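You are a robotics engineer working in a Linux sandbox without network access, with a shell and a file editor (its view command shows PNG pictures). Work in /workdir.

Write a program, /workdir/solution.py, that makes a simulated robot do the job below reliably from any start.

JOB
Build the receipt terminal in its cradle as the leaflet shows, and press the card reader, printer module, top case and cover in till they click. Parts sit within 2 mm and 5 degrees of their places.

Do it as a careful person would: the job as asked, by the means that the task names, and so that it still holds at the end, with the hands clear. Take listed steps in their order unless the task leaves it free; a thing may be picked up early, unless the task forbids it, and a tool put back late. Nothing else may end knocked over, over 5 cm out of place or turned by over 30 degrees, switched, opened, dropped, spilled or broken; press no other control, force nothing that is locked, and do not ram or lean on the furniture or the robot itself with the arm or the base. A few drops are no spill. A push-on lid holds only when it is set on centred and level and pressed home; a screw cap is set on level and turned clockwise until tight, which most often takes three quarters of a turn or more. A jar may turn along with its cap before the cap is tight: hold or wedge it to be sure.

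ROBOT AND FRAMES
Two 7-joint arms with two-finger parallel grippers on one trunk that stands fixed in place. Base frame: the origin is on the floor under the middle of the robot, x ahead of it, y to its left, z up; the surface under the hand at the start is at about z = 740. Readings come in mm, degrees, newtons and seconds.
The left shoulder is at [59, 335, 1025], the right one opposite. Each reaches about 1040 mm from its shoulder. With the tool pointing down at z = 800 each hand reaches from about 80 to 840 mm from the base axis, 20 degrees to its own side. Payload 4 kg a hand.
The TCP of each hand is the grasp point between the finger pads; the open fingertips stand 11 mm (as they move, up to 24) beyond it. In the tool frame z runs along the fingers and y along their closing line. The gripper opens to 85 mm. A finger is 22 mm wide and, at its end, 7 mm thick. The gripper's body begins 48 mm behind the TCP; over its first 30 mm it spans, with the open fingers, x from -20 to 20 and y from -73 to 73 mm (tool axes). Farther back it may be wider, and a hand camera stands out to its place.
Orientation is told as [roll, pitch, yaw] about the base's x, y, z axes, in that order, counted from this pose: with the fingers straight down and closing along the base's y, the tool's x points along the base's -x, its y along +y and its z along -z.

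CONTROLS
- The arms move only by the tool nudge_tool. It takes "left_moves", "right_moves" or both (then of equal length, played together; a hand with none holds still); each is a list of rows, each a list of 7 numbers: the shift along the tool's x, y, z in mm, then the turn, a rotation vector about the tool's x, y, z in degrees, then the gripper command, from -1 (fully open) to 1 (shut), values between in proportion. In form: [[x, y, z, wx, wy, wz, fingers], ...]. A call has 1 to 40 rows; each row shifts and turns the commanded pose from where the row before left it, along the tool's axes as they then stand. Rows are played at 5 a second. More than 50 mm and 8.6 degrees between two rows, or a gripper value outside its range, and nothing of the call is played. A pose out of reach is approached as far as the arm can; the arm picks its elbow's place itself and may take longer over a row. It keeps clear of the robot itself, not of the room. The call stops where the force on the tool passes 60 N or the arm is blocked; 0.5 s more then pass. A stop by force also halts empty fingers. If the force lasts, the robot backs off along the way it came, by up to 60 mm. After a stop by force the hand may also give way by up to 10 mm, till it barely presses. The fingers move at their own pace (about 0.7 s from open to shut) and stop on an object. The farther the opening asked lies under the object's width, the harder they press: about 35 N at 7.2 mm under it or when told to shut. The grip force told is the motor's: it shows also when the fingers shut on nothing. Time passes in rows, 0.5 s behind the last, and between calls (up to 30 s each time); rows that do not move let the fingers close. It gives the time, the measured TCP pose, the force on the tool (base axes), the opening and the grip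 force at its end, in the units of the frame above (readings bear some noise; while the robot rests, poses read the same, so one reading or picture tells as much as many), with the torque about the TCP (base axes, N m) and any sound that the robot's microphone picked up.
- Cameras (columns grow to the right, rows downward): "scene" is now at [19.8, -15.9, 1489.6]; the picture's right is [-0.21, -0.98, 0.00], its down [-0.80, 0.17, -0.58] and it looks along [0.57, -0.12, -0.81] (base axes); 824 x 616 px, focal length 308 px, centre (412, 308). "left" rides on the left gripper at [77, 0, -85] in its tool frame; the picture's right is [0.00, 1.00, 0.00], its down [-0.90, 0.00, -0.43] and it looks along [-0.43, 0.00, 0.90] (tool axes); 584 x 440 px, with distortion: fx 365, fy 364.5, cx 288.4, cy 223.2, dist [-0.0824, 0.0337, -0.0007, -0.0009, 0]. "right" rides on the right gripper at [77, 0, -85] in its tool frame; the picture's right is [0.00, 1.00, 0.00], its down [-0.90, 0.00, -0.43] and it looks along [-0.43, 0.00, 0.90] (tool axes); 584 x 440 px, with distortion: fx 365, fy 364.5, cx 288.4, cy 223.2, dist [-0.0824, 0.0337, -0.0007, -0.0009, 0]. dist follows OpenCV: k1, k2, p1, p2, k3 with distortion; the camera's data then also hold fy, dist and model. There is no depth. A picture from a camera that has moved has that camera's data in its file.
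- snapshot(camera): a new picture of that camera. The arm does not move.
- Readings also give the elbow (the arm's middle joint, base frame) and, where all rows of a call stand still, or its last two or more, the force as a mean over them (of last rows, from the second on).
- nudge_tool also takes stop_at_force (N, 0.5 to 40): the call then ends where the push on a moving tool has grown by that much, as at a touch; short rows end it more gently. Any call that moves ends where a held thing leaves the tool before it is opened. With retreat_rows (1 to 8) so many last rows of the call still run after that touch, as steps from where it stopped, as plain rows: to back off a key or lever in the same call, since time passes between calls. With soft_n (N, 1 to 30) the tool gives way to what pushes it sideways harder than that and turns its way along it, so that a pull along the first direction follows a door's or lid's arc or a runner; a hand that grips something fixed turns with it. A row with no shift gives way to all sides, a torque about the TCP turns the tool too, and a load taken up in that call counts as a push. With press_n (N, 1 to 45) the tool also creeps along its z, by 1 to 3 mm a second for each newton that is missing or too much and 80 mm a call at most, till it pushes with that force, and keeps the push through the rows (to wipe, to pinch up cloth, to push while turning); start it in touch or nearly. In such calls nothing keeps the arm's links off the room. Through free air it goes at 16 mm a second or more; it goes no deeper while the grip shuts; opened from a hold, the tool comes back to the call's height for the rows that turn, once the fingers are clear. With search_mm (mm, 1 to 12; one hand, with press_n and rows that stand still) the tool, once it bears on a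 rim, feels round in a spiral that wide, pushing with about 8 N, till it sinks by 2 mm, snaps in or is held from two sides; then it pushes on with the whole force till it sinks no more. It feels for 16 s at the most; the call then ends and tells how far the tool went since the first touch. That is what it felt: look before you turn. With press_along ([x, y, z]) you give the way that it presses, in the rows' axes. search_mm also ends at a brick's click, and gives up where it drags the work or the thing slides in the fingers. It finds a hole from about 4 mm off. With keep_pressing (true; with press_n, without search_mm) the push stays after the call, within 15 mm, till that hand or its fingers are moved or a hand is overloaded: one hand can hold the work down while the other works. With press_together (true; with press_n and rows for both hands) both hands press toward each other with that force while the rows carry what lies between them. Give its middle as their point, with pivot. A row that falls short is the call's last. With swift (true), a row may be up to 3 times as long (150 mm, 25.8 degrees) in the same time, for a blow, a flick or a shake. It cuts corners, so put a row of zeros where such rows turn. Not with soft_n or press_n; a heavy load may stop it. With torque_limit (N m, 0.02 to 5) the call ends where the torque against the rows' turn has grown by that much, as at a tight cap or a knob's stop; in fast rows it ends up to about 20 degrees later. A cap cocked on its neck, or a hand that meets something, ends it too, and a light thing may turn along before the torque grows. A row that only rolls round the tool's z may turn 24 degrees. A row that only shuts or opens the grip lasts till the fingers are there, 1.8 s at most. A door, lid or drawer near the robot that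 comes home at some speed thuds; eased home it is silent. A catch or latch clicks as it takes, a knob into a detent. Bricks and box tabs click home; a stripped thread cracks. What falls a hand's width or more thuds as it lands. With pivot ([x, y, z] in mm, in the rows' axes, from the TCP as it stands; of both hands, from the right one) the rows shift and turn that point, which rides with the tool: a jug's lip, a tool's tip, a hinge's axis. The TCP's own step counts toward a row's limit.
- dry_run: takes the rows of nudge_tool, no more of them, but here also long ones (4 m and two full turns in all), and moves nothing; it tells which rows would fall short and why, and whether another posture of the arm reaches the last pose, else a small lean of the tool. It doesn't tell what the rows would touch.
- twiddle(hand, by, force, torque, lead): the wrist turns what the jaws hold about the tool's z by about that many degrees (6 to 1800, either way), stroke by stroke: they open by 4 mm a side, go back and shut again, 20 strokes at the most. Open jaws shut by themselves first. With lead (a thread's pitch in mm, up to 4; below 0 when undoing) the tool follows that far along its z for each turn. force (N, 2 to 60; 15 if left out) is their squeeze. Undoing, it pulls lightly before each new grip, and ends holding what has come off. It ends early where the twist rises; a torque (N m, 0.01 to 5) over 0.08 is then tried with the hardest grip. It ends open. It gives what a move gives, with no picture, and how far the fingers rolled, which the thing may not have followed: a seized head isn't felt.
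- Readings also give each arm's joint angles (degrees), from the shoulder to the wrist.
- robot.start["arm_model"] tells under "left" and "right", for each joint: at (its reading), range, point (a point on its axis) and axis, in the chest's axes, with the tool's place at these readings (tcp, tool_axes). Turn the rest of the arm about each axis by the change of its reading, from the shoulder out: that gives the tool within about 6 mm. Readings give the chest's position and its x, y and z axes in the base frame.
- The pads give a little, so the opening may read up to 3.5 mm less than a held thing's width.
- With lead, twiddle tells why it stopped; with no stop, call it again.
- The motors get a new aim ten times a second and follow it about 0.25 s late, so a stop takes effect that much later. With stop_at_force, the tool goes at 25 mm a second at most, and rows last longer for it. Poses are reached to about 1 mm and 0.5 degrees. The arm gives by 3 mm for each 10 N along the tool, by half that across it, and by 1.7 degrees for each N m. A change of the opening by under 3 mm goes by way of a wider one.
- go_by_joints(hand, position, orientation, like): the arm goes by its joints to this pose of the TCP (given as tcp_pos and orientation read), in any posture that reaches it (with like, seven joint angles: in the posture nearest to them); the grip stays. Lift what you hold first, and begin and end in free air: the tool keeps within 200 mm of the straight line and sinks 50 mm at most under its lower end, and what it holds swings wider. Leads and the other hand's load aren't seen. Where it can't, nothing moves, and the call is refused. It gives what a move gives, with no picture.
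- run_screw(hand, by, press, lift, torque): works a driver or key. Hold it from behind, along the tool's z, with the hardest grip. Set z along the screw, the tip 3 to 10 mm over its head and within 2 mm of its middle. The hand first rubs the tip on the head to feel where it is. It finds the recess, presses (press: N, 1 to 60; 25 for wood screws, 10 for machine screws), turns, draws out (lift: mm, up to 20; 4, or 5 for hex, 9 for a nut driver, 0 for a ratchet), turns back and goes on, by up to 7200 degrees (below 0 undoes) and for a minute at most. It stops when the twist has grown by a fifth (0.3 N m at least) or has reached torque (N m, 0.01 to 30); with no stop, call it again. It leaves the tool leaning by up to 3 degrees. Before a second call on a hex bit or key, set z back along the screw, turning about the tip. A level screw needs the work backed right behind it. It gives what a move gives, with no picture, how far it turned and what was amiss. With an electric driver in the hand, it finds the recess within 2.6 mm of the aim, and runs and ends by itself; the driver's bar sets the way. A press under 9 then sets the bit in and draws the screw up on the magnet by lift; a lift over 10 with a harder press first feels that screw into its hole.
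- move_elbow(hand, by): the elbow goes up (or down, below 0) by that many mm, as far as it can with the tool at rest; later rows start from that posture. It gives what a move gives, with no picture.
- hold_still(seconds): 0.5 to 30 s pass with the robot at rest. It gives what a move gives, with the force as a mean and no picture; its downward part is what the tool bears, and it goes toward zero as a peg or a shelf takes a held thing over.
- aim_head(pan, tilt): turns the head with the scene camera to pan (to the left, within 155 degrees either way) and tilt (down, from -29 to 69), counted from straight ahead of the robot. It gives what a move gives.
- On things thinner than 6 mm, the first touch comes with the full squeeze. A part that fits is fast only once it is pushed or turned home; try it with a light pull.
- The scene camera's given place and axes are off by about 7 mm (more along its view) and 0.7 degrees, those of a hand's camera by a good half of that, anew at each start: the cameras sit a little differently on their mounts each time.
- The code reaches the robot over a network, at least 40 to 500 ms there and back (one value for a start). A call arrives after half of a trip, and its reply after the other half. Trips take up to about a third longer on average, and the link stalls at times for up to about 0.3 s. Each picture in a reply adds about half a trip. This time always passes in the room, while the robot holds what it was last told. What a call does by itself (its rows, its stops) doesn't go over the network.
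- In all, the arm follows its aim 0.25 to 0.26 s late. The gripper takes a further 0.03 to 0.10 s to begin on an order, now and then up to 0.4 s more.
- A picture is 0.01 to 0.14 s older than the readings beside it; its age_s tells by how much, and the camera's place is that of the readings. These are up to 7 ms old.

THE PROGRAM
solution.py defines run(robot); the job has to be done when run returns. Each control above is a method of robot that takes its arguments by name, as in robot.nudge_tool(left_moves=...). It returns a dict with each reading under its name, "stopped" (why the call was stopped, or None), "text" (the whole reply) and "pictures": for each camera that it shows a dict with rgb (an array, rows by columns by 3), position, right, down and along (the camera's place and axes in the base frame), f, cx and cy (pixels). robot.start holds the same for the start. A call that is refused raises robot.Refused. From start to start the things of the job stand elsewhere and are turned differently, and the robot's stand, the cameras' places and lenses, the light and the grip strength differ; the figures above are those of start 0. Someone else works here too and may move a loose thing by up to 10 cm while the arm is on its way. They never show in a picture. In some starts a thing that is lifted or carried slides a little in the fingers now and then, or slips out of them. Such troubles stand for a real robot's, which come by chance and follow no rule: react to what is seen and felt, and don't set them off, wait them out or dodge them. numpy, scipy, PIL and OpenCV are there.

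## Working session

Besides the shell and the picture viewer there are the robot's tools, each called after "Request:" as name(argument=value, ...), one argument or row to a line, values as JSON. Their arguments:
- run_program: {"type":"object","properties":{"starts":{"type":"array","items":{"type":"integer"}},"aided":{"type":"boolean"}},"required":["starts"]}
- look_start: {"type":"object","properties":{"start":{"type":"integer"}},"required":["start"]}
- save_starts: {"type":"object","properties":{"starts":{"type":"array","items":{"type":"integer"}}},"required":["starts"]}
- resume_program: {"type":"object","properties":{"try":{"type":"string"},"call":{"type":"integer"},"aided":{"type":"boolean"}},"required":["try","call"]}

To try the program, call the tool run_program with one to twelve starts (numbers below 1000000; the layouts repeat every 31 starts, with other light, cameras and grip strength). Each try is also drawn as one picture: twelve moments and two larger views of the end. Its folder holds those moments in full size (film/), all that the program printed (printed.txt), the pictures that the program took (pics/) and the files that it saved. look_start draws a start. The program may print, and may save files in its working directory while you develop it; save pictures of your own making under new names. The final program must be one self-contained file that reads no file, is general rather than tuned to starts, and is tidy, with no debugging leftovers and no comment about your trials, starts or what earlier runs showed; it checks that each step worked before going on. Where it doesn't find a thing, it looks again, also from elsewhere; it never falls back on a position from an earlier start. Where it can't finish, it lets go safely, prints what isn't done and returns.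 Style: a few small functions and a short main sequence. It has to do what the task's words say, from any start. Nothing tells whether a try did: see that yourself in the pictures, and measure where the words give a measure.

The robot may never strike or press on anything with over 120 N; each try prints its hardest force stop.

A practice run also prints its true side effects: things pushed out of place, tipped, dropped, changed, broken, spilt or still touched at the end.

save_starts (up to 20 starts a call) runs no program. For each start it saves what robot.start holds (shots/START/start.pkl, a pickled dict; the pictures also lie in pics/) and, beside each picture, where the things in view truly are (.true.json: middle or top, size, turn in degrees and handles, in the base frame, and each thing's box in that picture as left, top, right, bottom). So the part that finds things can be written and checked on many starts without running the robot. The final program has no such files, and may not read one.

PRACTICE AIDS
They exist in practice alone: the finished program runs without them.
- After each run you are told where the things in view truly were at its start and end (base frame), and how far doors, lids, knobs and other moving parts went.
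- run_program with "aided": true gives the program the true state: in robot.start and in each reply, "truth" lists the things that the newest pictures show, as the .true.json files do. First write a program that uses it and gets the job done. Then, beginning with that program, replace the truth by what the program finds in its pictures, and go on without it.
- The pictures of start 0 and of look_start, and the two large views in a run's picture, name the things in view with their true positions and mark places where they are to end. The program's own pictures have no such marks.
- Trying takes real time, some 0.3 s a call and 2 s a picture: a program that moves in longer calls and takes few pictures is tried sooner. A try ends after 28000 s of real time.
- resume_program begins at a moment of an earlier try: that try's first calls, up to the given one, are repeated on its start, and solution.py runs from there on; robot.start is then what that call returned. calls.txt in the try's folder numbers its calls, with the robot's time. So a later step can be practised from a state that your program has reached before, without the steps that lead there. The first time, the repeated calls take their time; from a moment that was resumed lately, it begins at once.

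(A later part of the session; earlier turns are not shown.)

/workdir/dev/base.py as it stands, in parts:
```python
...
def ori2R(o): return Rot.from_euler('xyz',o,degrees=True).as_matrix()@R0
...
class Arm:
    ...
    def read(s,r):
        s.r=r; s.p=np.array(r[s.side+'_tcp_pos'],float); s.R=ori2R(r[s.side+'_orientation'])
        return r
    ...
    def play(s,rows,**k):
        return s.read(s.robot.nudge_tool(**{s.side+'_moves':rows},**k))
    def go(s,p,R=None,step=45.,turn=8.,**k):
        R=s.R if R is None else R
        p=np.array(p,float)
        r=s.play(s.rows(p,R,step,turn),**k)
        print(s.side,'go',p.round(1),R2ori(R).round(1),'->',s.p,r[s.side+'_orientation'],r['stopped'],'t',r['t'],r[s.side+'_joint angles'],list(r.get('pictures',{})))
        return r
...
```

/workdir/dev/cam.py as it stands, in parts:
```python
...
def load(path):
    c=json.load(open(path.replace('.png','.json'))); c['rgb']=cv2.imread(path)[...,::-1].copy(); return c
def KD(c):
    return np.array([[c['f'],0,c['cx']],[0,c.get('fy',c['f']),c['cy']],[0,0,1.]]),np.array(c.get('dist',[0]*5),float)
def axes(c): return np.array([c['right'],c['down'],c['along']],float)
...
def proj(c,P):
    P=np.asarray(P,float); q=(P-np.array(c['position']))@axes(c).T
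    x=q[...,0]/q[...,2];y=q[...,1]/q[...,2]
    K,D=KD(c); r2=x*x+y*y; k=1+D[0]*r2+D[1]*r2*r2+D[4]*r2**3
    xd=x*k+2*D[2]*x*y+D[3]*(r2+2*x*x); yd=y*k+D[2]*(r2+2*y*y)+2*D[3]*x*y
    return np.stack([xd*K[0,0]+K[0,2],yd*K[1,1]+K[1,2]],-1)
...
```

View /workdir/v/a.png

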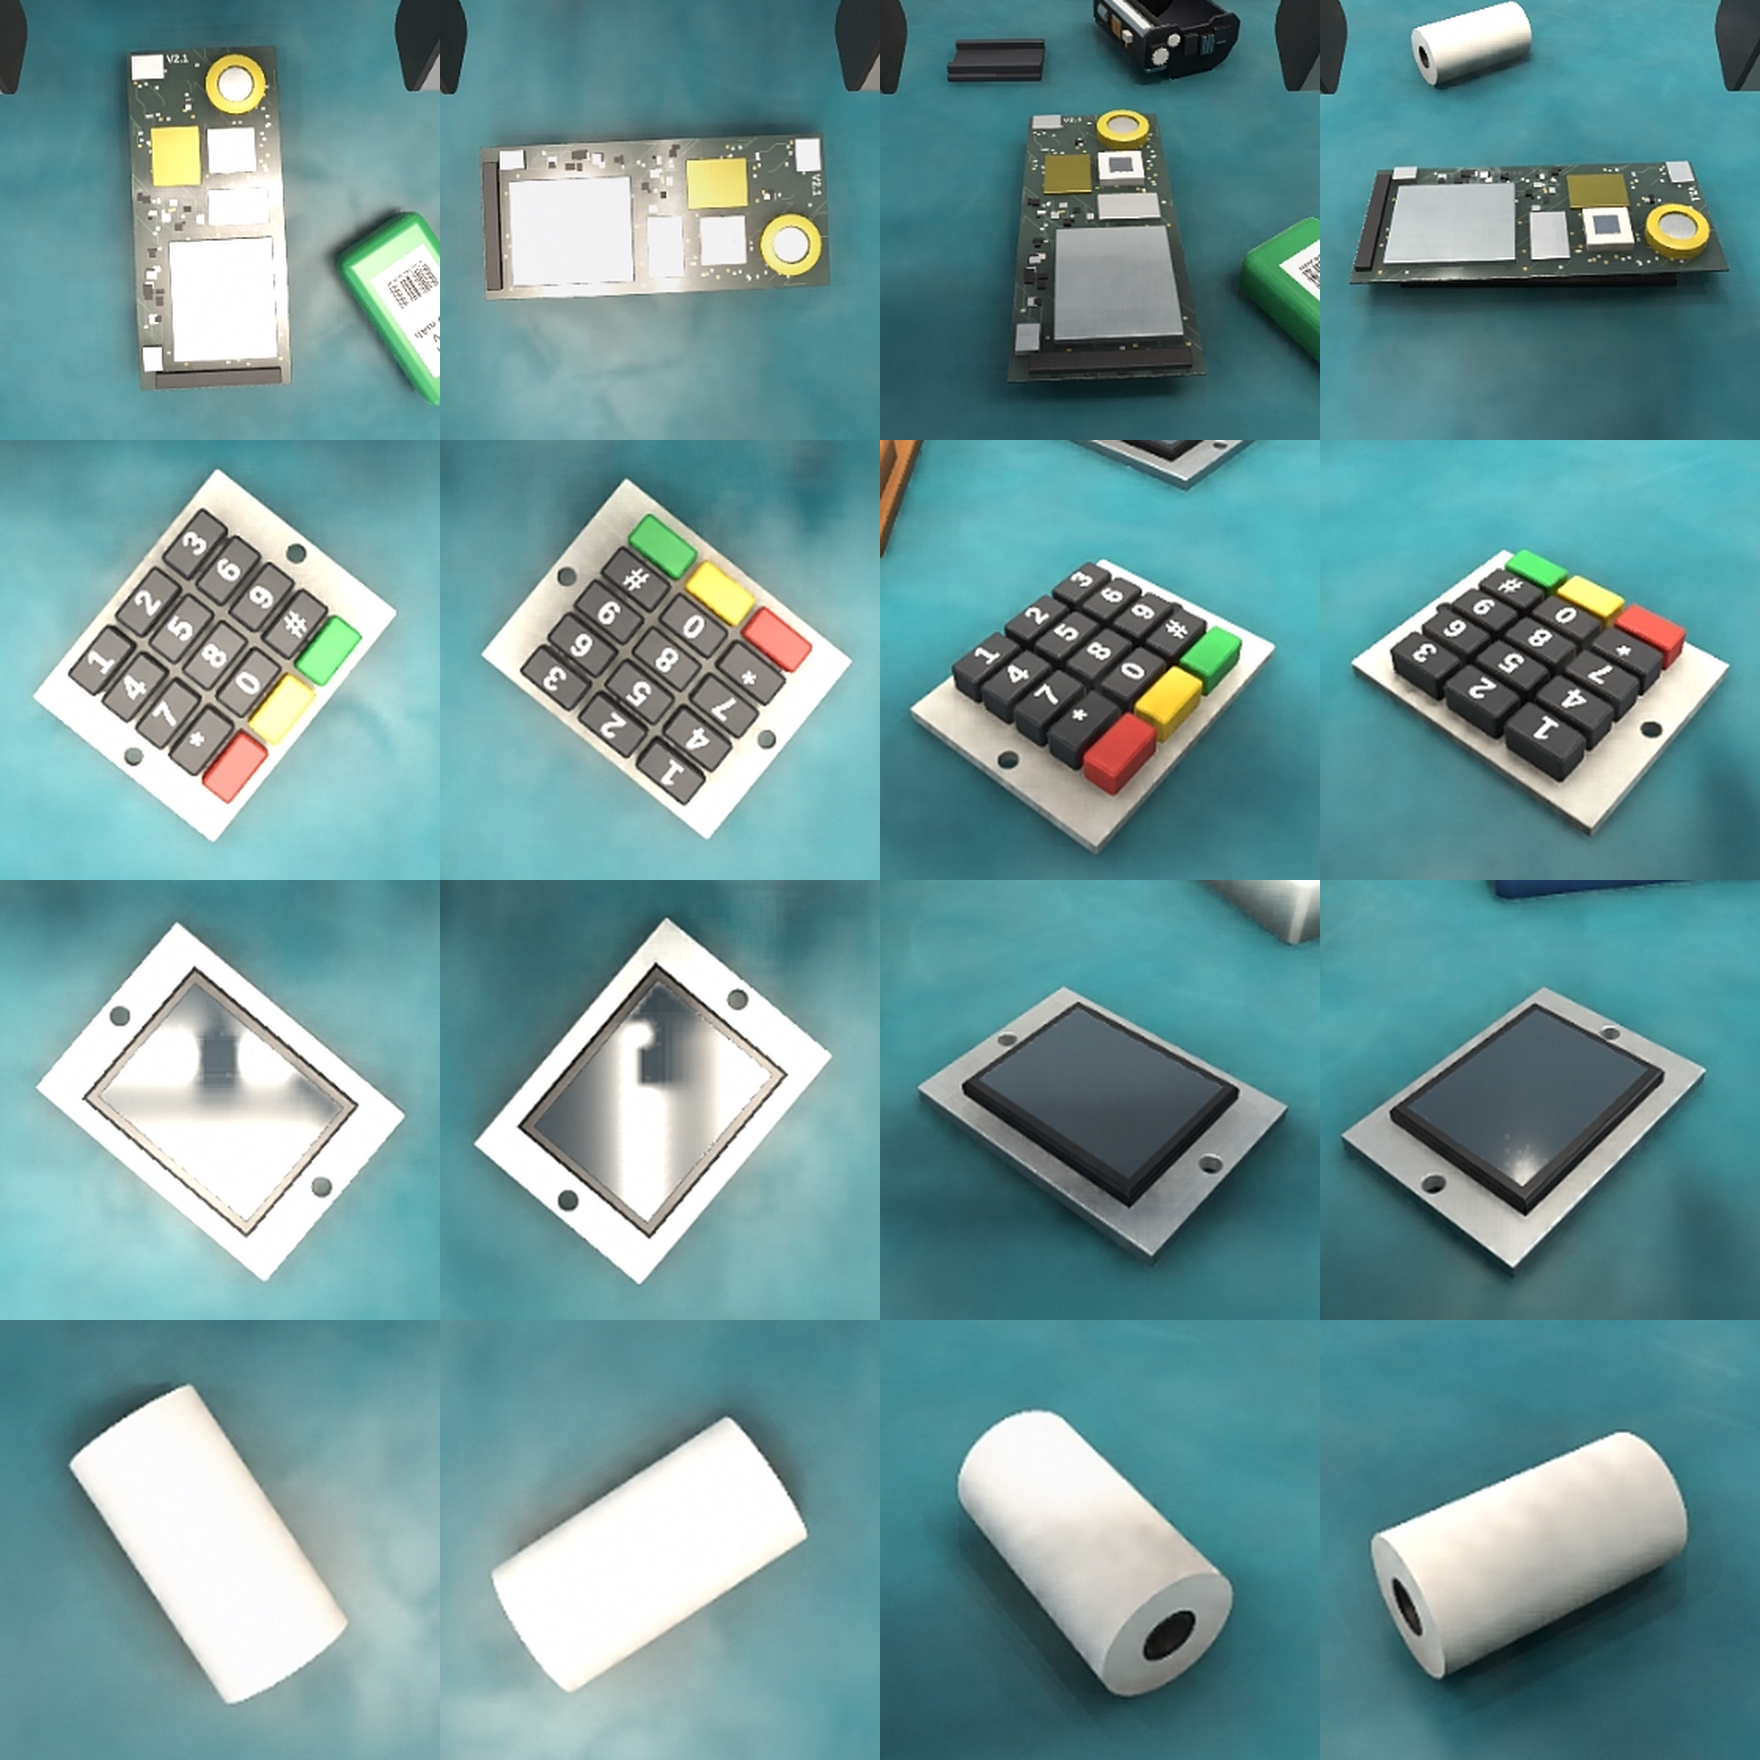

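View /workdir/v/b.png

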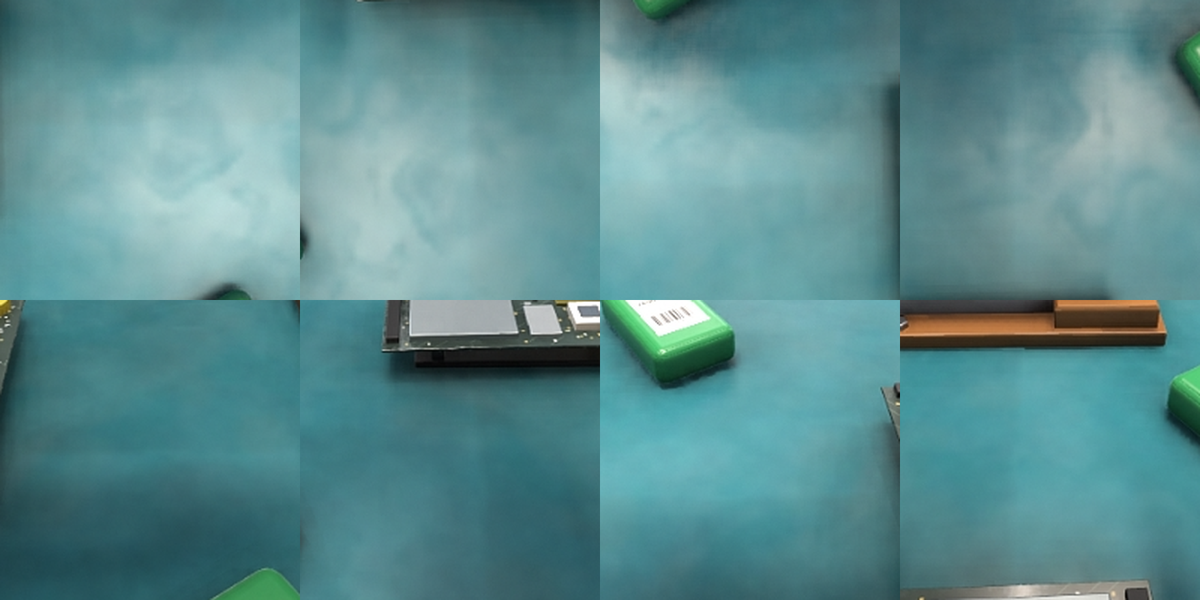

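```bash
cd /workdir; cat > dev/ba.py <<'E'
import pickle,sys,numpy as np,cv2
sys.path.insert(0,'dev')
from cam import *
from base import ori2R
from scipy.spatial.transform import Rotation as Rot
from scipy.optimize import least_squares
log=pickle.load(open('runs/005_start18/log.pkl','rb'))
out={}
for side in ('left','right'):
    L=[(n,y,p,r) for n,s,y,p,r in log if s==side]
    off=[];ro=[]
    for n,y,p,r in L:
        c=r['pictures'][side];R=ori2R(r[side+'_orientation'])
        off.append(R.T@(np.array(c['position'])-r[side+'_tcp_pos'])); ro.append(Rot.from_matrix(R.T@axes(c).T).as_rotvec(degrees=True))
    print(side,np.mean(off,0),np.std(off,0),np.mean(ro,0),np.std(ro,0))
    cs=[r['pictures'][side] for n,y,p,r in L]
    sift=cv2.SIFT_create(1500,contrastThreshold=0.03)
    F=[]
    for c in cs:
        g=cv2.resize(cv2.cvtColor(c['rgb'],cv2.COLOR_RGB2GRAY),None,fx=1,fy=1)
        m=np.full(g.shape,255,np.uint8); m[270:,:170]=0; m[270:,410:]=0
        k,d=cv2.SIFT_create(1500,contrastThreshold=0.03,enable_precise_upscale=True).detectAndCompute(g,m)
        F.append((np.array([p.pt for p in k]),d))
    M=[]
    bf=cv2.BFMatcher()
    for i in range(len(cs)):
        for j in range(i):
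            if F[i][1] is None or F[j][1] is None or len(F[j][0])<2: continue
            mm=[a for a,b in bf.knnMatch(F[i][1],F[j][1],k=2) if a.distance<.65*b.distance]
            if len(mm)<3: continue
            a=F[i][0][[m.queryIdx for m in mm]];b=F[j][0][[m.trainIdx for m in mm]]
            for u,v in zip(a,b): M.append((i,j,*u,*v))
    M=np.array(M);I=M[:,0].astype(int);J=M[:,1].astype(int)
    pos=np.array([c['position'] for c in cs]);AX=np.array([axes(c) for c in cs])
    K,D=KD(cs[0])
    def res(x,full=False):
        K2=K.copy();D2=D.copy()
        if len(x)>6:
            K2[0,0]+=x[6];K2[1,1]+=x[6];K2[0,2]+=x[7];K2[1,2]+=x[8];D2[0]+=x[9]*.01
        dR=Rot.from_rotvec(x[3:6],degrees=True).as_matrix()
        def rr(idx,uv):
            n=cv2.undistortPoints(uv.reshape(-1,1,2).copy(),K2,D2).reshape(-1,2)
            d=np.einsum('ni,nij->nj',np.c_[n,np.ones(len(n))]@dR.T,AX[idx]);d/=np.linalg.norm(d,axis=1)[:,None]
            return pos[idx]+np.einsum('i,nij->nj',x[:3],AX[idx]),d
        p,d=rr(I,M[:,2:4]);q,e=rr(J,M[:,4:6])
        n=np.cross(d,e);nn=np.linalg.norm(n,axis=1)
        gap=np.sum((q-p)*n,1)/nn
        s=np.sum(np.cross(q-p,e)*n,1)/nn**2;t=np.sum(np.cross(q-p,d)*n,1)/nn**2
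        if full: return gap,s,t,nn,p+s[:,None]*d
        return gap/np.hypot(s,t)*365
    gap,s,t,nn,P=res(np.zeros(6),True)
    ok=(abs(gap)<15)&(s>100)&(t>100)&(s<450)&(t<450)&(nn>.15)&(P[:,2]>725)&(P[:,2]<900)
    M=M[ok];I=I[ok];J=J[ok]
    for n in (6,10):
        x=np.zeros(n)
        for fs in (3,1,.3): x=least_squares(res,x,loss='cauchy',f_scale=fs).x
        print(side,len(M),x.round(2),np.median(abs(res(x))))
        out[side,n]=x
    print(K,D)
pickle.dump(out,open('dev/ba18.pkl','wb'))
E
time python3 dev/ba.py
```

```text
Traceback (most recent call last):
  File "/workdir/dev/ba.py", line 13, in <module>
    c=r['pictures'][side];R=ori2R(r[side+'_orientation'])
                                  ~^^^^^^^^^^^^^^^^^^^^^
KeyError: 'left_orientation'

real	0m1.344s
user	0m0.647s
sys	0m0.767s
```

```bash
cd /workdir; python3 - <<'E'
import pickle
log=pickle.load(open('runs/005_start18/log.pkl','rb'))
r=log[0][4]; print({k:v for k,v in r.items() if k!='pictures'}); print({k:v for k,v in r['pictures']['left'].items() if k!='rgb'})
E
python3 - <<'E'
import re
s=open('/workdir/dev/ba.py').read()
a=s.index("    off=[];ro=[]");b=s.index("    cs=[r[")
open('/workdir/dev/ba.py','w').write(s[:a]+s[b:])
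E
cd /workdir; time python3 dev/ba.py
python3 - <<'E'
import pickle,sys,numpy as np
sys.path.insert(0,'/workdir/dev')
from cam import *
from base import *
for side in('left','right'):
  o=[];ro=[]
  for s in range(33):
    r=pickle.load(open(f'/workdir/shots/{s}/start.pkl','rb'))
    c=r['pictures'][side];R=ori2R(r[side+'_orientation'])
    o.append(R.T@(np.array(c['position'])-r[side+'_tcp_pos'])); ro.append((R.T@axes(c).T).ravel())
    if s<4: print(c['f'],c['fy'],c['cx'],c['cy'],c['dist'],o[-1].round(2))
  print(side,np.mean(o,0),np.std(o,0),np.mean(ro,0).round(4),np.std(ro,0).round(4))
E
```

```text
{'stopped': None, 'text': 'taken', 'taken': ''}
{'position': array([536.5, 307.5, 929.8]), 'right': array([5.e-04, 1.e+00, 1.e-03]), 'down': array([ 9.996e-01, -5.000e-04,  3.040e-02]), 'along': array([ 0.0304,  0.001 , -0.9996]), 'f': 365.0, 'cx': 288.4, 'cy': 223.2, 'fy': 364.5, 'dist': array([-0.0824,  0.0337, -0.0007, -0.0009,  0.    ]), 'model': 'radial', 'age_s': 0.021}
left 1627 [-0.94 -0.29 -8.58 -0.42 -0.4   0.47] 0.3734855508935199
left 1627 [-0.98 -0.36 -8.93 -0.48 -0.44  0.47  1.04 -0.32  0.3  -0.24] 0.3719808350491771
[[365.    0.  288.4]
 [  0.  364.5 223.2]
 [  0.    0.    1. ]] [-0.0824  0.0337 -0.0007 -0.0009  0.    ]
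right 1054 [-1.27  0.28 -8.87  0.1  -0.01  0.44] 0.4570088782972034
right 1054 [-1.41 -0.02 -9.92  0.08 -0.06  0.44  2.6  -0.61 -0.47 -0.39] 0.447899303928648
[[365.    0.  288.4]
 [  0.  364.5 223.2]
 [  0.    0.    1. ]] [-0.0824  0.0337 -0.0007 -0.0009  0.    ]
365.0 364.5 288.4 223.2 [-0.0824  0.0337 -0.0007 -0.0009  0.    ] [ 77.   -0.4 -86.2]
365.0 364.5 288.4 223.2 [-0.0824  0.0337 -0.0007 -0.0009  0.    ] [ 77.    0.1 -86.5]
365.0 364.5 288.4 223.2 [-0.0824  0.0337 -0.0007 -0.0009  0.    ] [ 76.7    0.23 -85.9 ]
365.0 364.5 288.4 223.2 [-0.0824  0.0337 -0.0007 -0.0009  0.    ] [ 77.1   0.  -85.7]
left [ 7.68363982e+01  4.01778041e-02 -8.60364964e+01] [0.19000281 0.20066532 0.2881736 ] [ 2.000e-04 -9.026e-01 -4.305e-01  1.000e+00  1.000e-04  3.000e-04
 -2.000e-04 -4.305e-01  9.026e-01] [0.0009 0.0005 0.0009 0.     0.001  0.0009 0.0009 0.0009 0.0005]
365.0 364.5 288.4 223.2 [-0.0824  0.0337 -0.0007 -0.0009  0.    ] [ 77.05  -0.55 -85.04]
365.0 364.5 288.4 223.2 [-0.0824  0.0337 -0.0007 -0.0009  0.    ] [ 77.65   0.   -85.34]
365.0 364.5 288.4 223.2 [-0.0824  0.0337 -0.0007 -0.0009  0.    ] [ 76.9  -0.8 -85.1]
365.0 364.5 288.4 223.2 [-0.0824  0.0337 -0.0007 -0.0009  0.    ] [ 77.5  -0.3 -84.6]
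right [ 7.69944240e+01 -6.13048588e-03 -8.49650335e+01] [0.9698056  0.47818868 0.49798115] [ 4.000e-04 -9.026e-01 -4.305e-01  1.000e+00  2.000e-04  5.000e-04
 -4.000e-04 -4.305e-01  9.026e-01] [0.0008 0.0005 0.0011 0.     0.0008 0.0009 0.0009 0.0011 0.0005]
real	0m9.406s
user	0m12.680s
sys	0m1.531s
```

```bash
cd /workdir; cat > dev/data18.py <<'E'
import pickle,sys,numpy as np,cv2
sys.path.insert(0,'dev')
from cam import *
from scipy.spatial.transform import Rotation as Rot
log=pickle.load(open('runs/005_start18/log.pkl','rb'))
BA=pickle.load(open('dev/ba18.pkl','rb'))
def fix(c,x):
    c=dict(c);A=axes(c);c['position']=c['position']+x[:3]@A
    B=Rot.from_rotvec(x[3:6],degrees=True).as_matrix().T@A
    c['right'],c['down'],c['along']=B;return c
def views(*names): return [dict(fix(r['pictures'][s],BA[s,6]),yaw=y,pitch=p,side=s) for n,s,y,p,r in log if n in names]
POSE=dict(bot=(595,-40,0),read=(368,-39,74+90),boar=(565,175,2),modu=(718,140,-67),keyp=(422,-166,51),disp=(558,-186,-41),case=(511,-345,11),roll=(530,308,-57),cove=(683,-270,210))
def stack(cs,pose,z,w,h,res,mode='mean'):
    a=np.radians(pose[2]);u=np.array([np.cos(a),np.sin(a),0]);v=np.array([np.sin(a),-np.cos(a),0])
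    ims=[]
    for c in cs:
        c=dict(c);rgb=c['rgb'].astype(np.float32)+1;m=np.ones(rgb.shape[:2],bool);m[265:,:170]=0;m[265:,415:]=0;rgb[~m]=np.nan
        X,Y=np.meshgrid((np.arange(int(w/res))+.5)*res-w/2,(np.arange(int(h/res))+.5)*res-h/2)
        P=np.array([pose[0],pose[1],z])+X[...,None]*u+Y[...,None]*v
        mp=proj(c,P).astype(np.float32)
        ims.append(cv2.remap(rgb,mp[...,0],mp[...,1],cv2.INTER_CUBIC,borderValue=(np.nan,)*3))
    return np.nan_to_num(np.nanmean(ims,0)).clip(0,255).astype(np.uint8)
def grid(im,w,h,res,step=10,label=''):
    im=im.copy()
    for x in range(-int(w/2/step)*step,int(w/2)+1,step):
        u=int((x+w/2)/res)
        cv2.putText(im,str(x),(u-10,12),0,.35,(255,255,0),1)
        for y in range(-int(h/2/step)*step,int(h/2)+1,step):
            v=int((h/2-y)/res);cv2.drawMarker(im,(u,v),(255,0,255),0,5,1)
            cv2.putText(im,str(y),(0,v+4),0,.35,(255,255,0),1)
    cv2.putText(im,label,(30,32),0,.6,(255,255,0),2)
    return im
def save(f,im): cv2.imwrite(f,im[...,::-1])
E
python3 -W ignore - <<'E'
import sys; sys.path.insert(0,'dev')
from data18 import *
cs=views('bot1','bot2')
ims=[grid(stack(cs,POSE['bot'],z,250,120,.28),250,120,.28,label=str(z)) for z in (748,754,758,764,768,771,776,781)]
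save('v/a.png',np.vstack([np.hstack(ims[i:i+2]) for i in (0,2,4,6)]))
E
```

```text
(no output)
```

View /workdir/v/a.png

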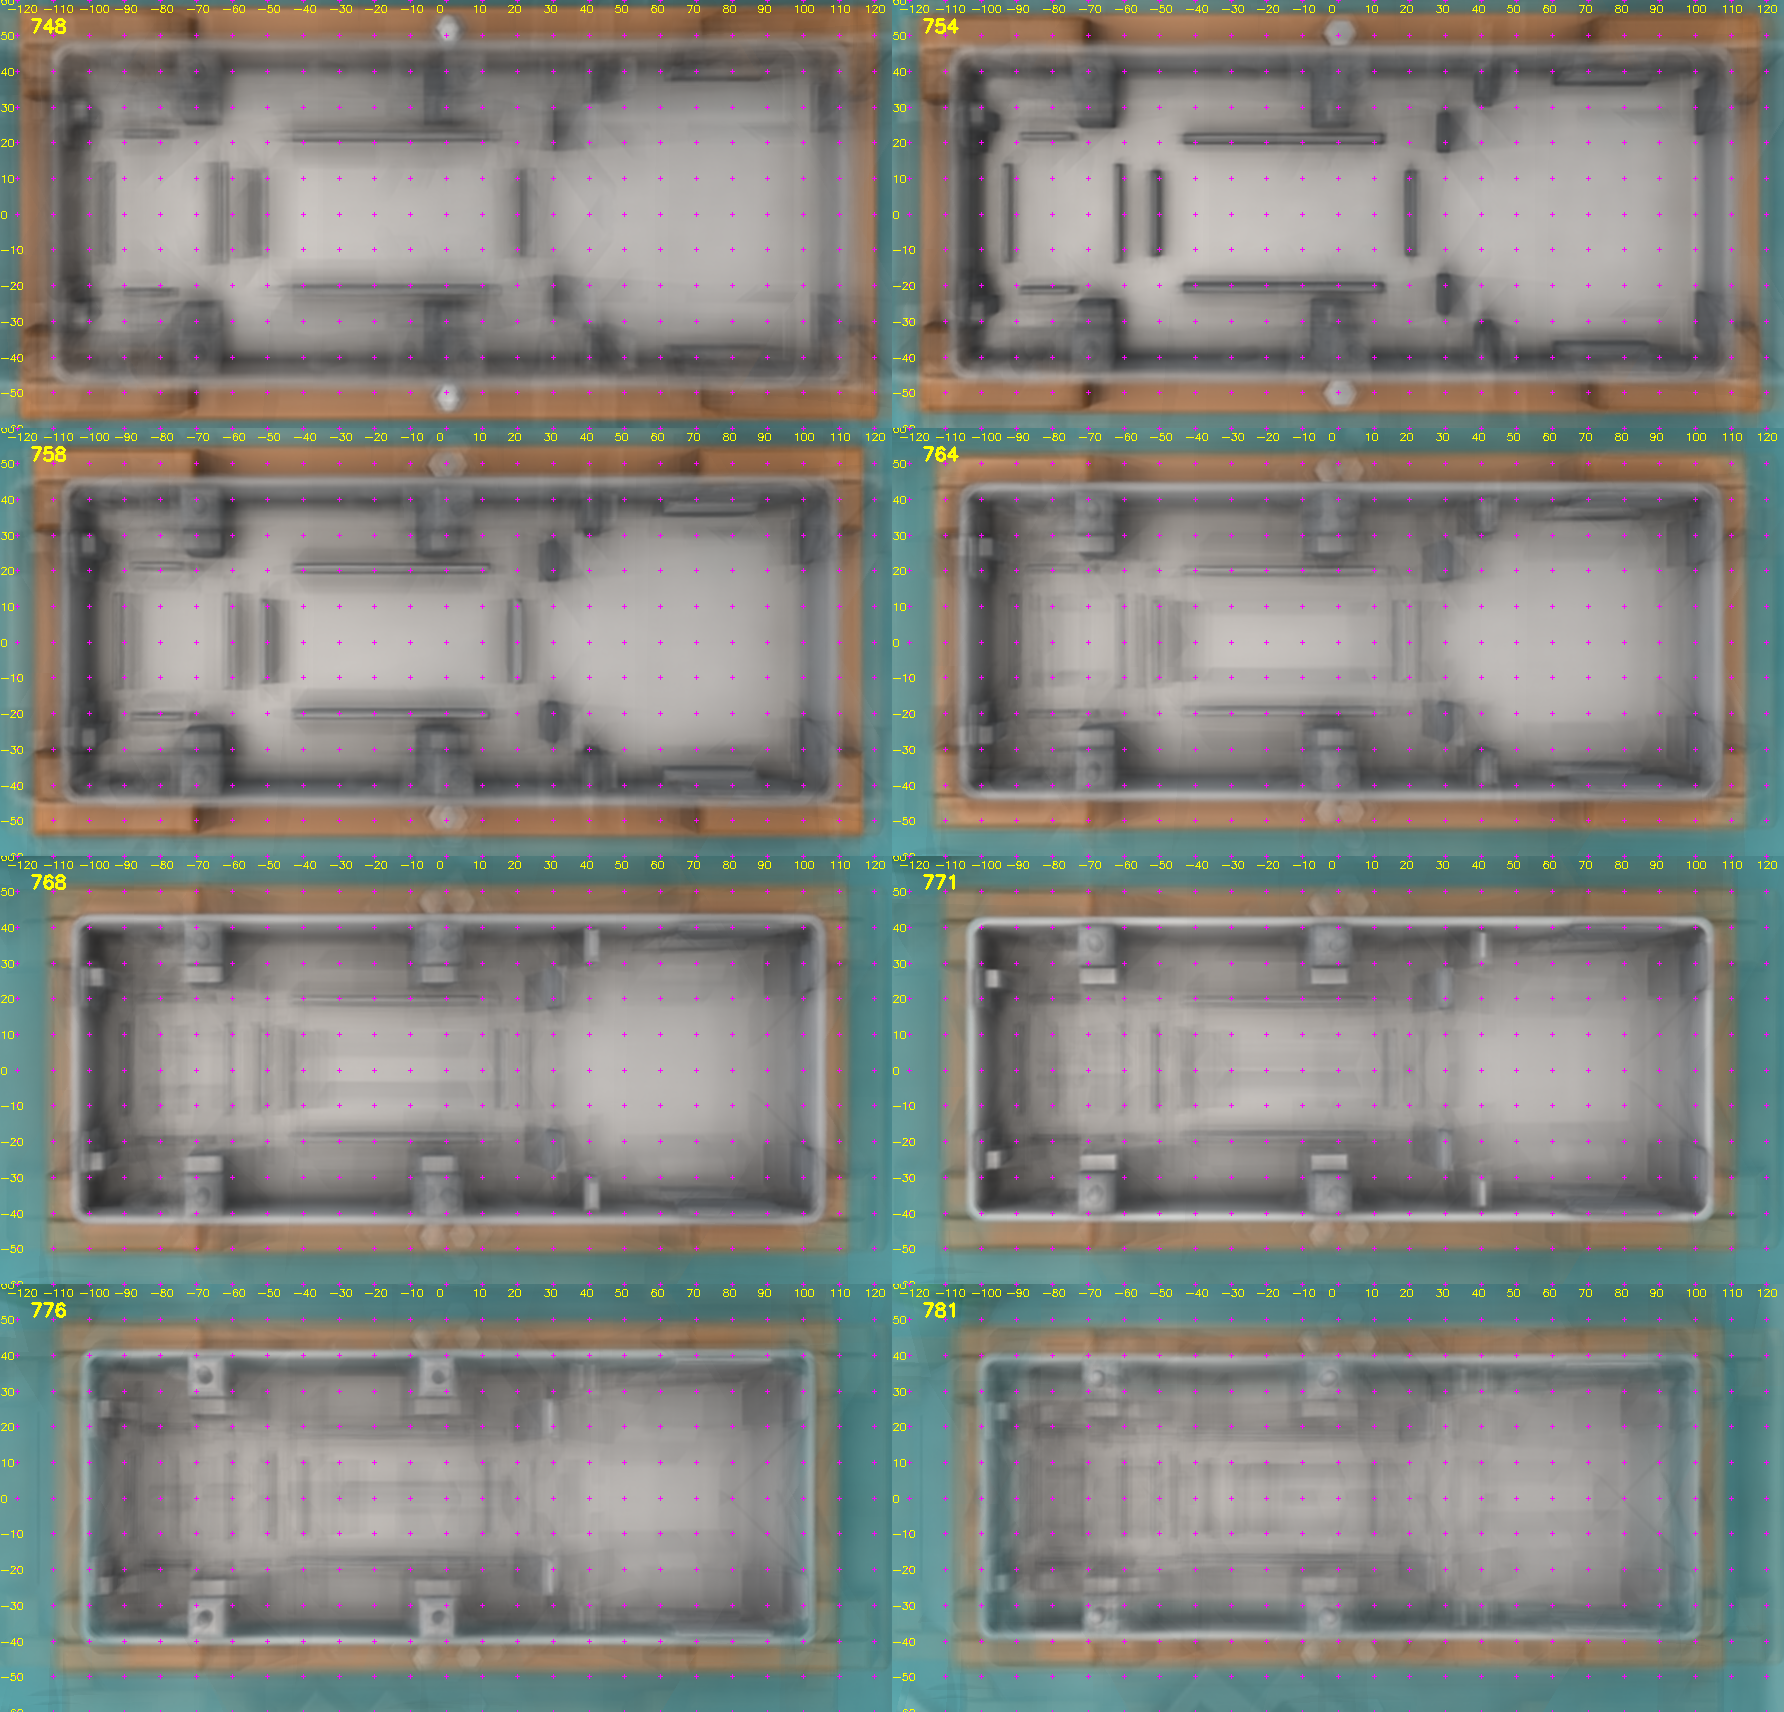

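```bash
cd /workdir; python3 -W ignore - <<'E'
import sys; sys.path.insert(0,'dev')
from data18 import *
def row(n,zs,w,h,res): 
    cs=views(n); return np.hstack([grid(stack(cs,POSE[n],z,w,h,res),w,h,res,label=n+str(z)) for z in zs])
def pad(rows):
    W=max(r.shape[1] for r in rows); return np.vstack([np.pad(r,((0,0),(0,W-r.shape[1]),(0,0))) for r in rows])
save('v/a.png',pad([row('modu',(758,764,768,772),84,90,.19),row('keyp',(743,753),80,90,.18),row('disp',(743,749.5),80,90,.18)]))
save('v/b.png',pad([row('boar',(755,758),140,70,.16),row('case',(758,772),150,100,.17),np.hstack([row('cove',(765,775),90,100,.17),row('read',(749,),50,50,.085)[:588]])]))
E
```

```text
(no output)
```

View /workdir/v/a.png

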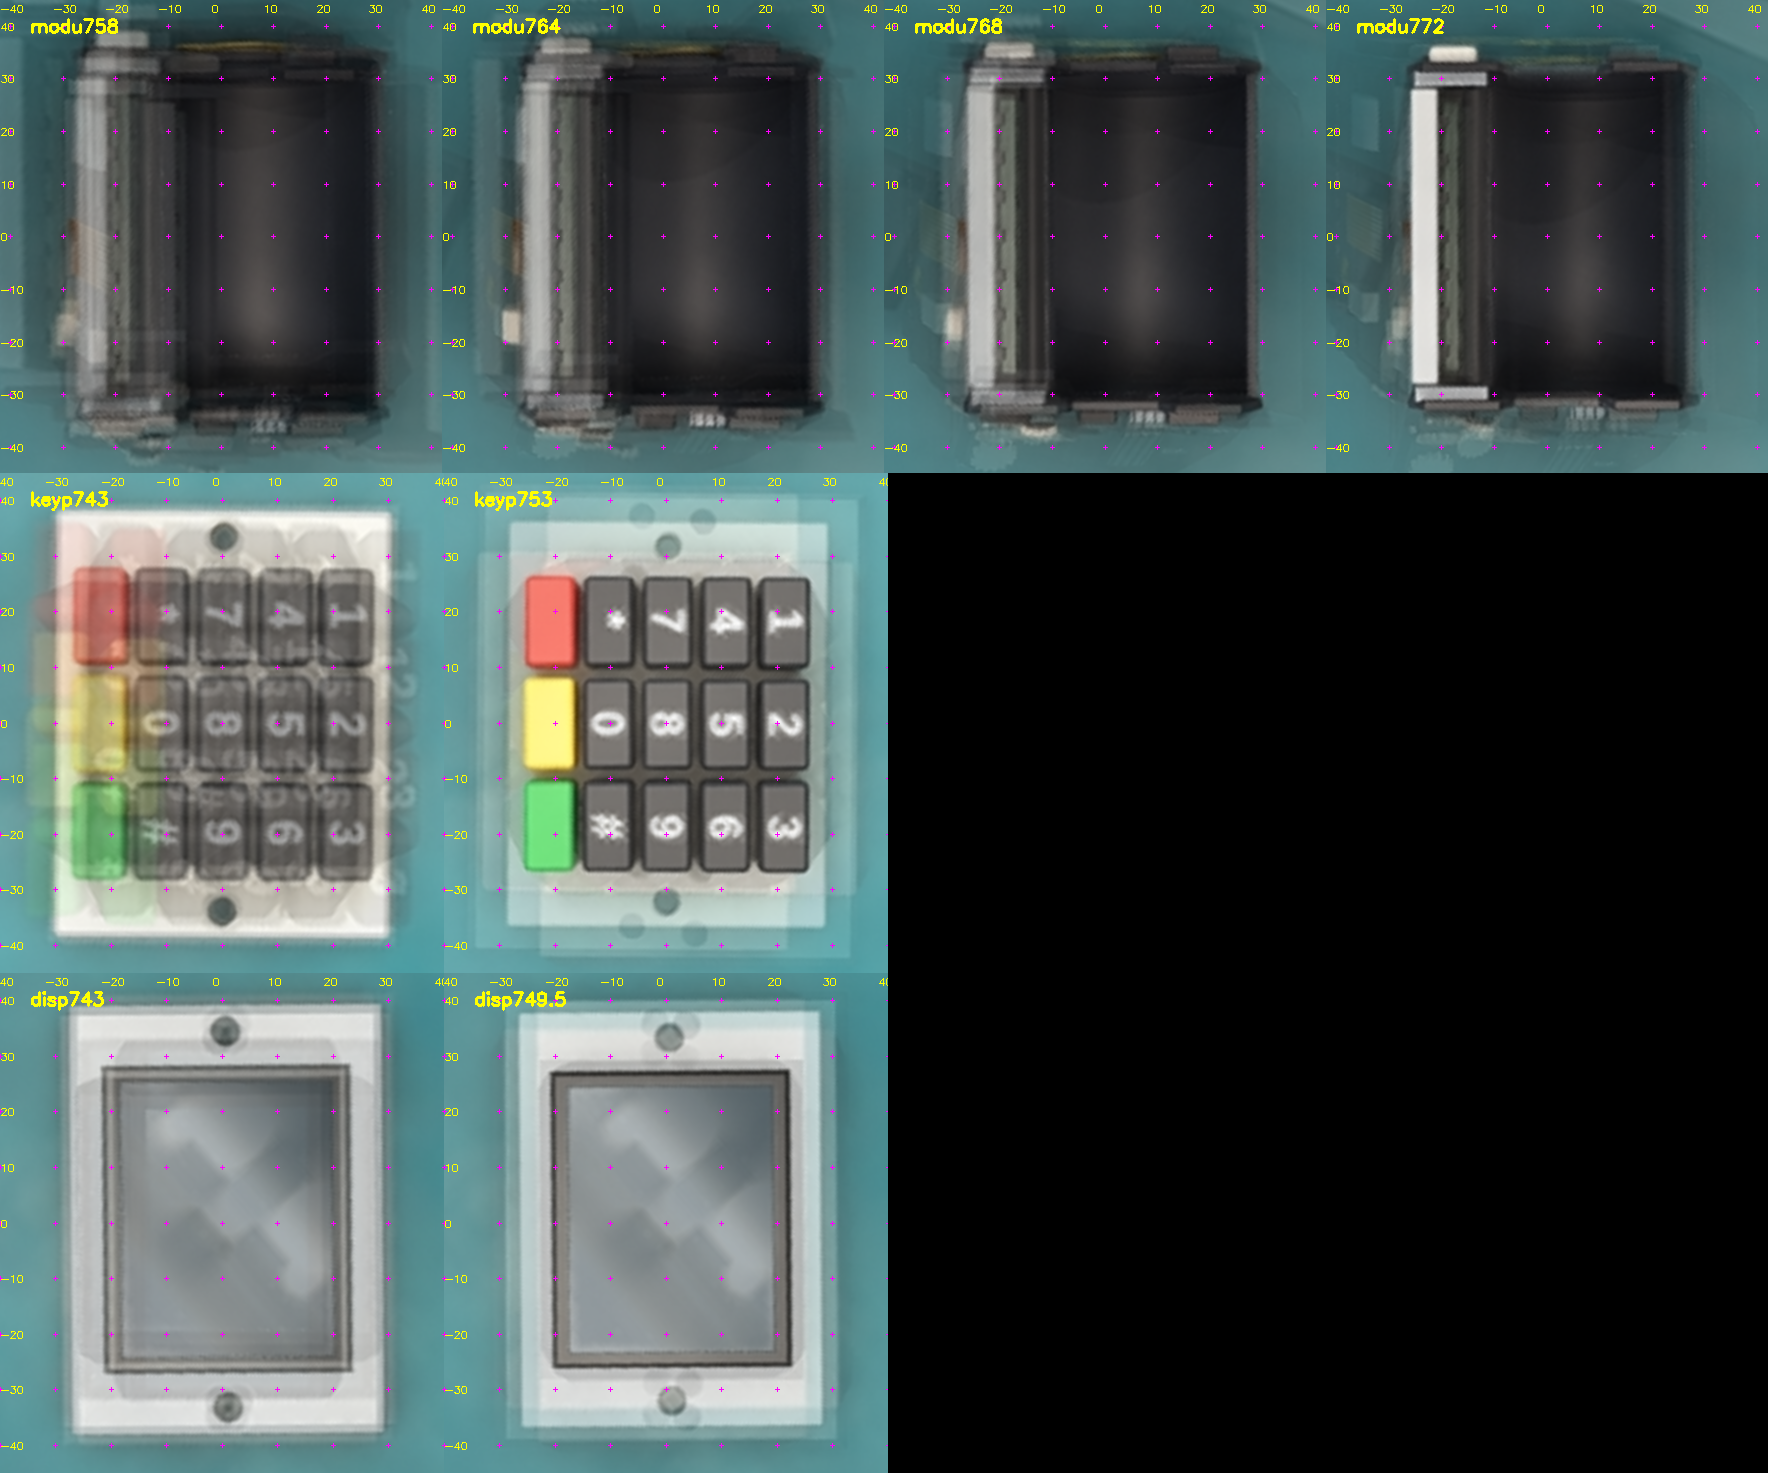

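View /workdir/v/b.png

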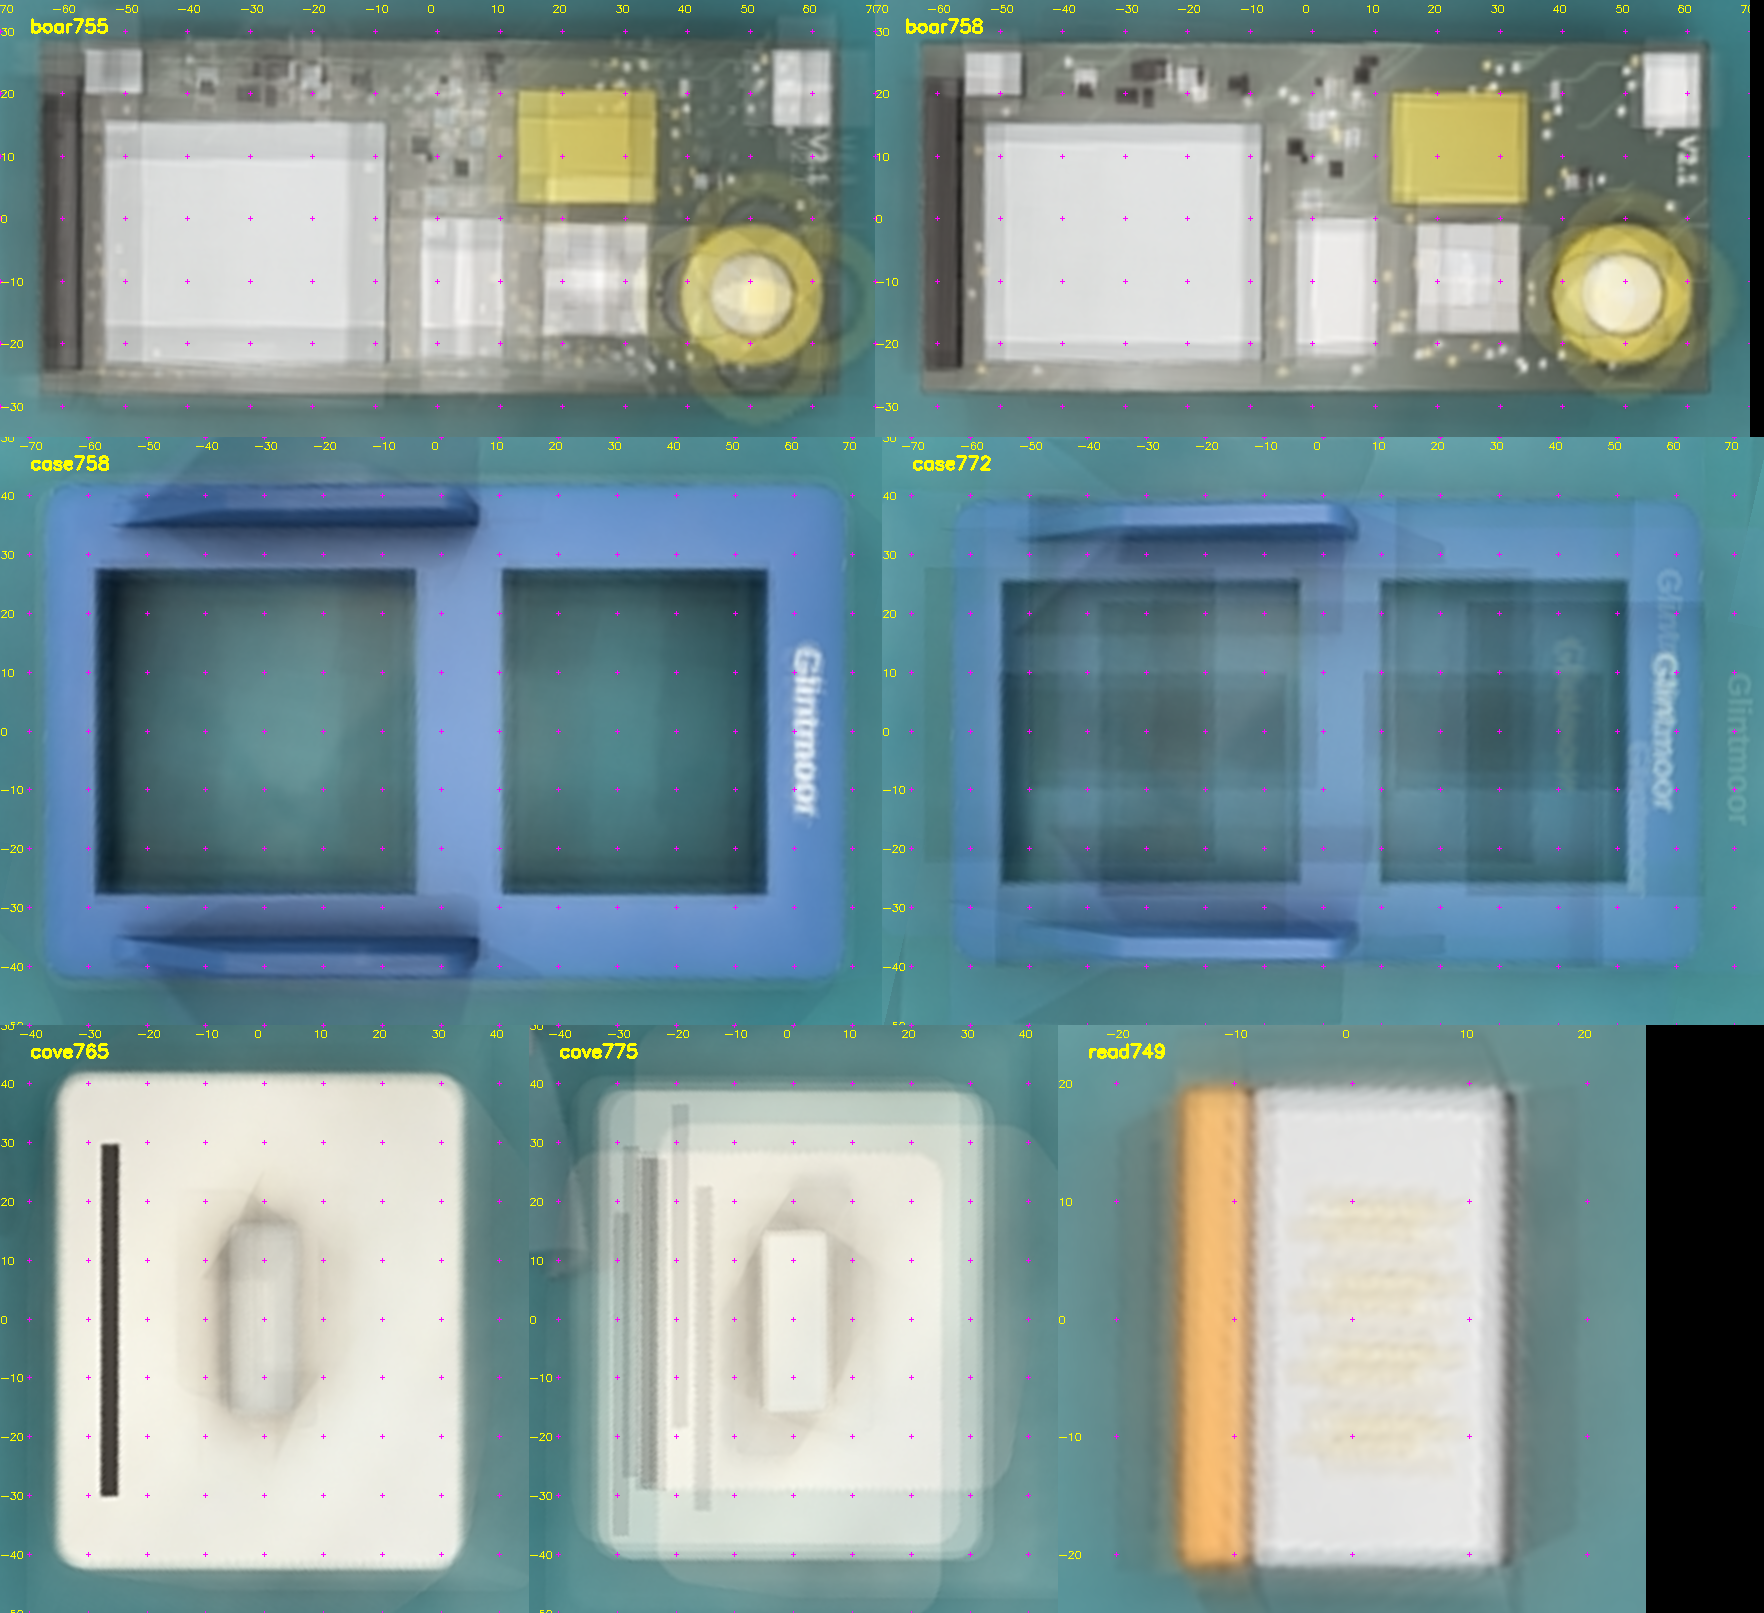

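```bash
cd /workdir; cat dev/base.py > solution.py; cat >> solution.py <<'E'
def run(robot):
    L=Arm(robot,'left');R=Arm(robot,'right')
    log=[]
    def show(A,tag,r):
        s=A.side
        print(tag,r[s+'_tcp_pos'],r[s+'_orientation'],r[s+'_force'],r[s+'_grip_width'],r['stopped'],r['t'])
    def snap(A):
        c=robot.snapshot(camera=A.side)['pictures'][A.side]; log.append((A.side,A.r,c))
        Q=np.array([c['right'],c['down'],c['along']])
        print('   cam in tool',(A.R.T@(c['position']-A.p)).round(2),c['age_s'])
    for A,y in((L,200),(R,-150)):
        r=A.go([400,y,900],ori2R([0,0,0]));snap(A);snap(A)
        for i in range(2): show(A,'hold',A.read(robot.hold_still(seconds=.5)))
        snap(A)
        for i in range(2): show(A,'zero',A.play([[0,0,0,0,0,0,-1]]))
        for i in range(4): show(A,'x-.5',A.play([[.5,0,0,0,0,0,-1]]))
        for i in range(3): show(A,'x+.5',A.play([[-.5,0,0,0,0,0,-1]]))
        for i in range(2): show(A,'z-20',A.play([[0,0,20,0,0,0,-1]]))
        show(A,'hold',A.read(robot.hold_still(seconds=1)))
        for i in range(2): show(A,'z+20',A.play([[0,0,-20,0,0,0,-1]]))
        for i in range(2): show(A,'y+30',A.play([[0,30,0,0,0,0,-1]]))
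        for i in range(2): show(A,'y-30',A.play([[0,-30,0,0,0,0,-1]]))
        snap(A)
    A=L
    for w in (85,70,55,40,25,10,0):
        A.grip=1-2*w/85
        A.go([400,280,780],ori2R([0,0,0])); show(A,'w%d'%w,A.play([[0,0,0,0,0,0,A.grip]]*2))
        snap(A)
        r=A.play([[0,0,2,0,0,0,A.grip]]*20,stop_at_force=3); show(A,'touch',r)
        if w==85: print(r['text'])
        show(A,'hold',A.read(robot.hold_still(seconds=.5)))
        show(A,'up5',A.play([[0,0,-5,0,0,0,A.grip]]))
    r=A.play([[0,0,0,0,0,0,A.grip]]*8,press_n=30); print(r['text'])
    show(A,'up5',A.play([[0,0,-5,0,0,0,A.grip]]))
    show(A,'up5',A.play([[0,0,-5,0,0,0,A.grip]]))
    A.grip=-1
    A.go([400,280,850],ori2R([0,0,0]))
    print(robot.dry_run(left_moves=[[-450,0,0,0,0,0,-1]]))
    pickle.dump(log,open('log.pkl','wb'))
E
```

```text
(no output)
```

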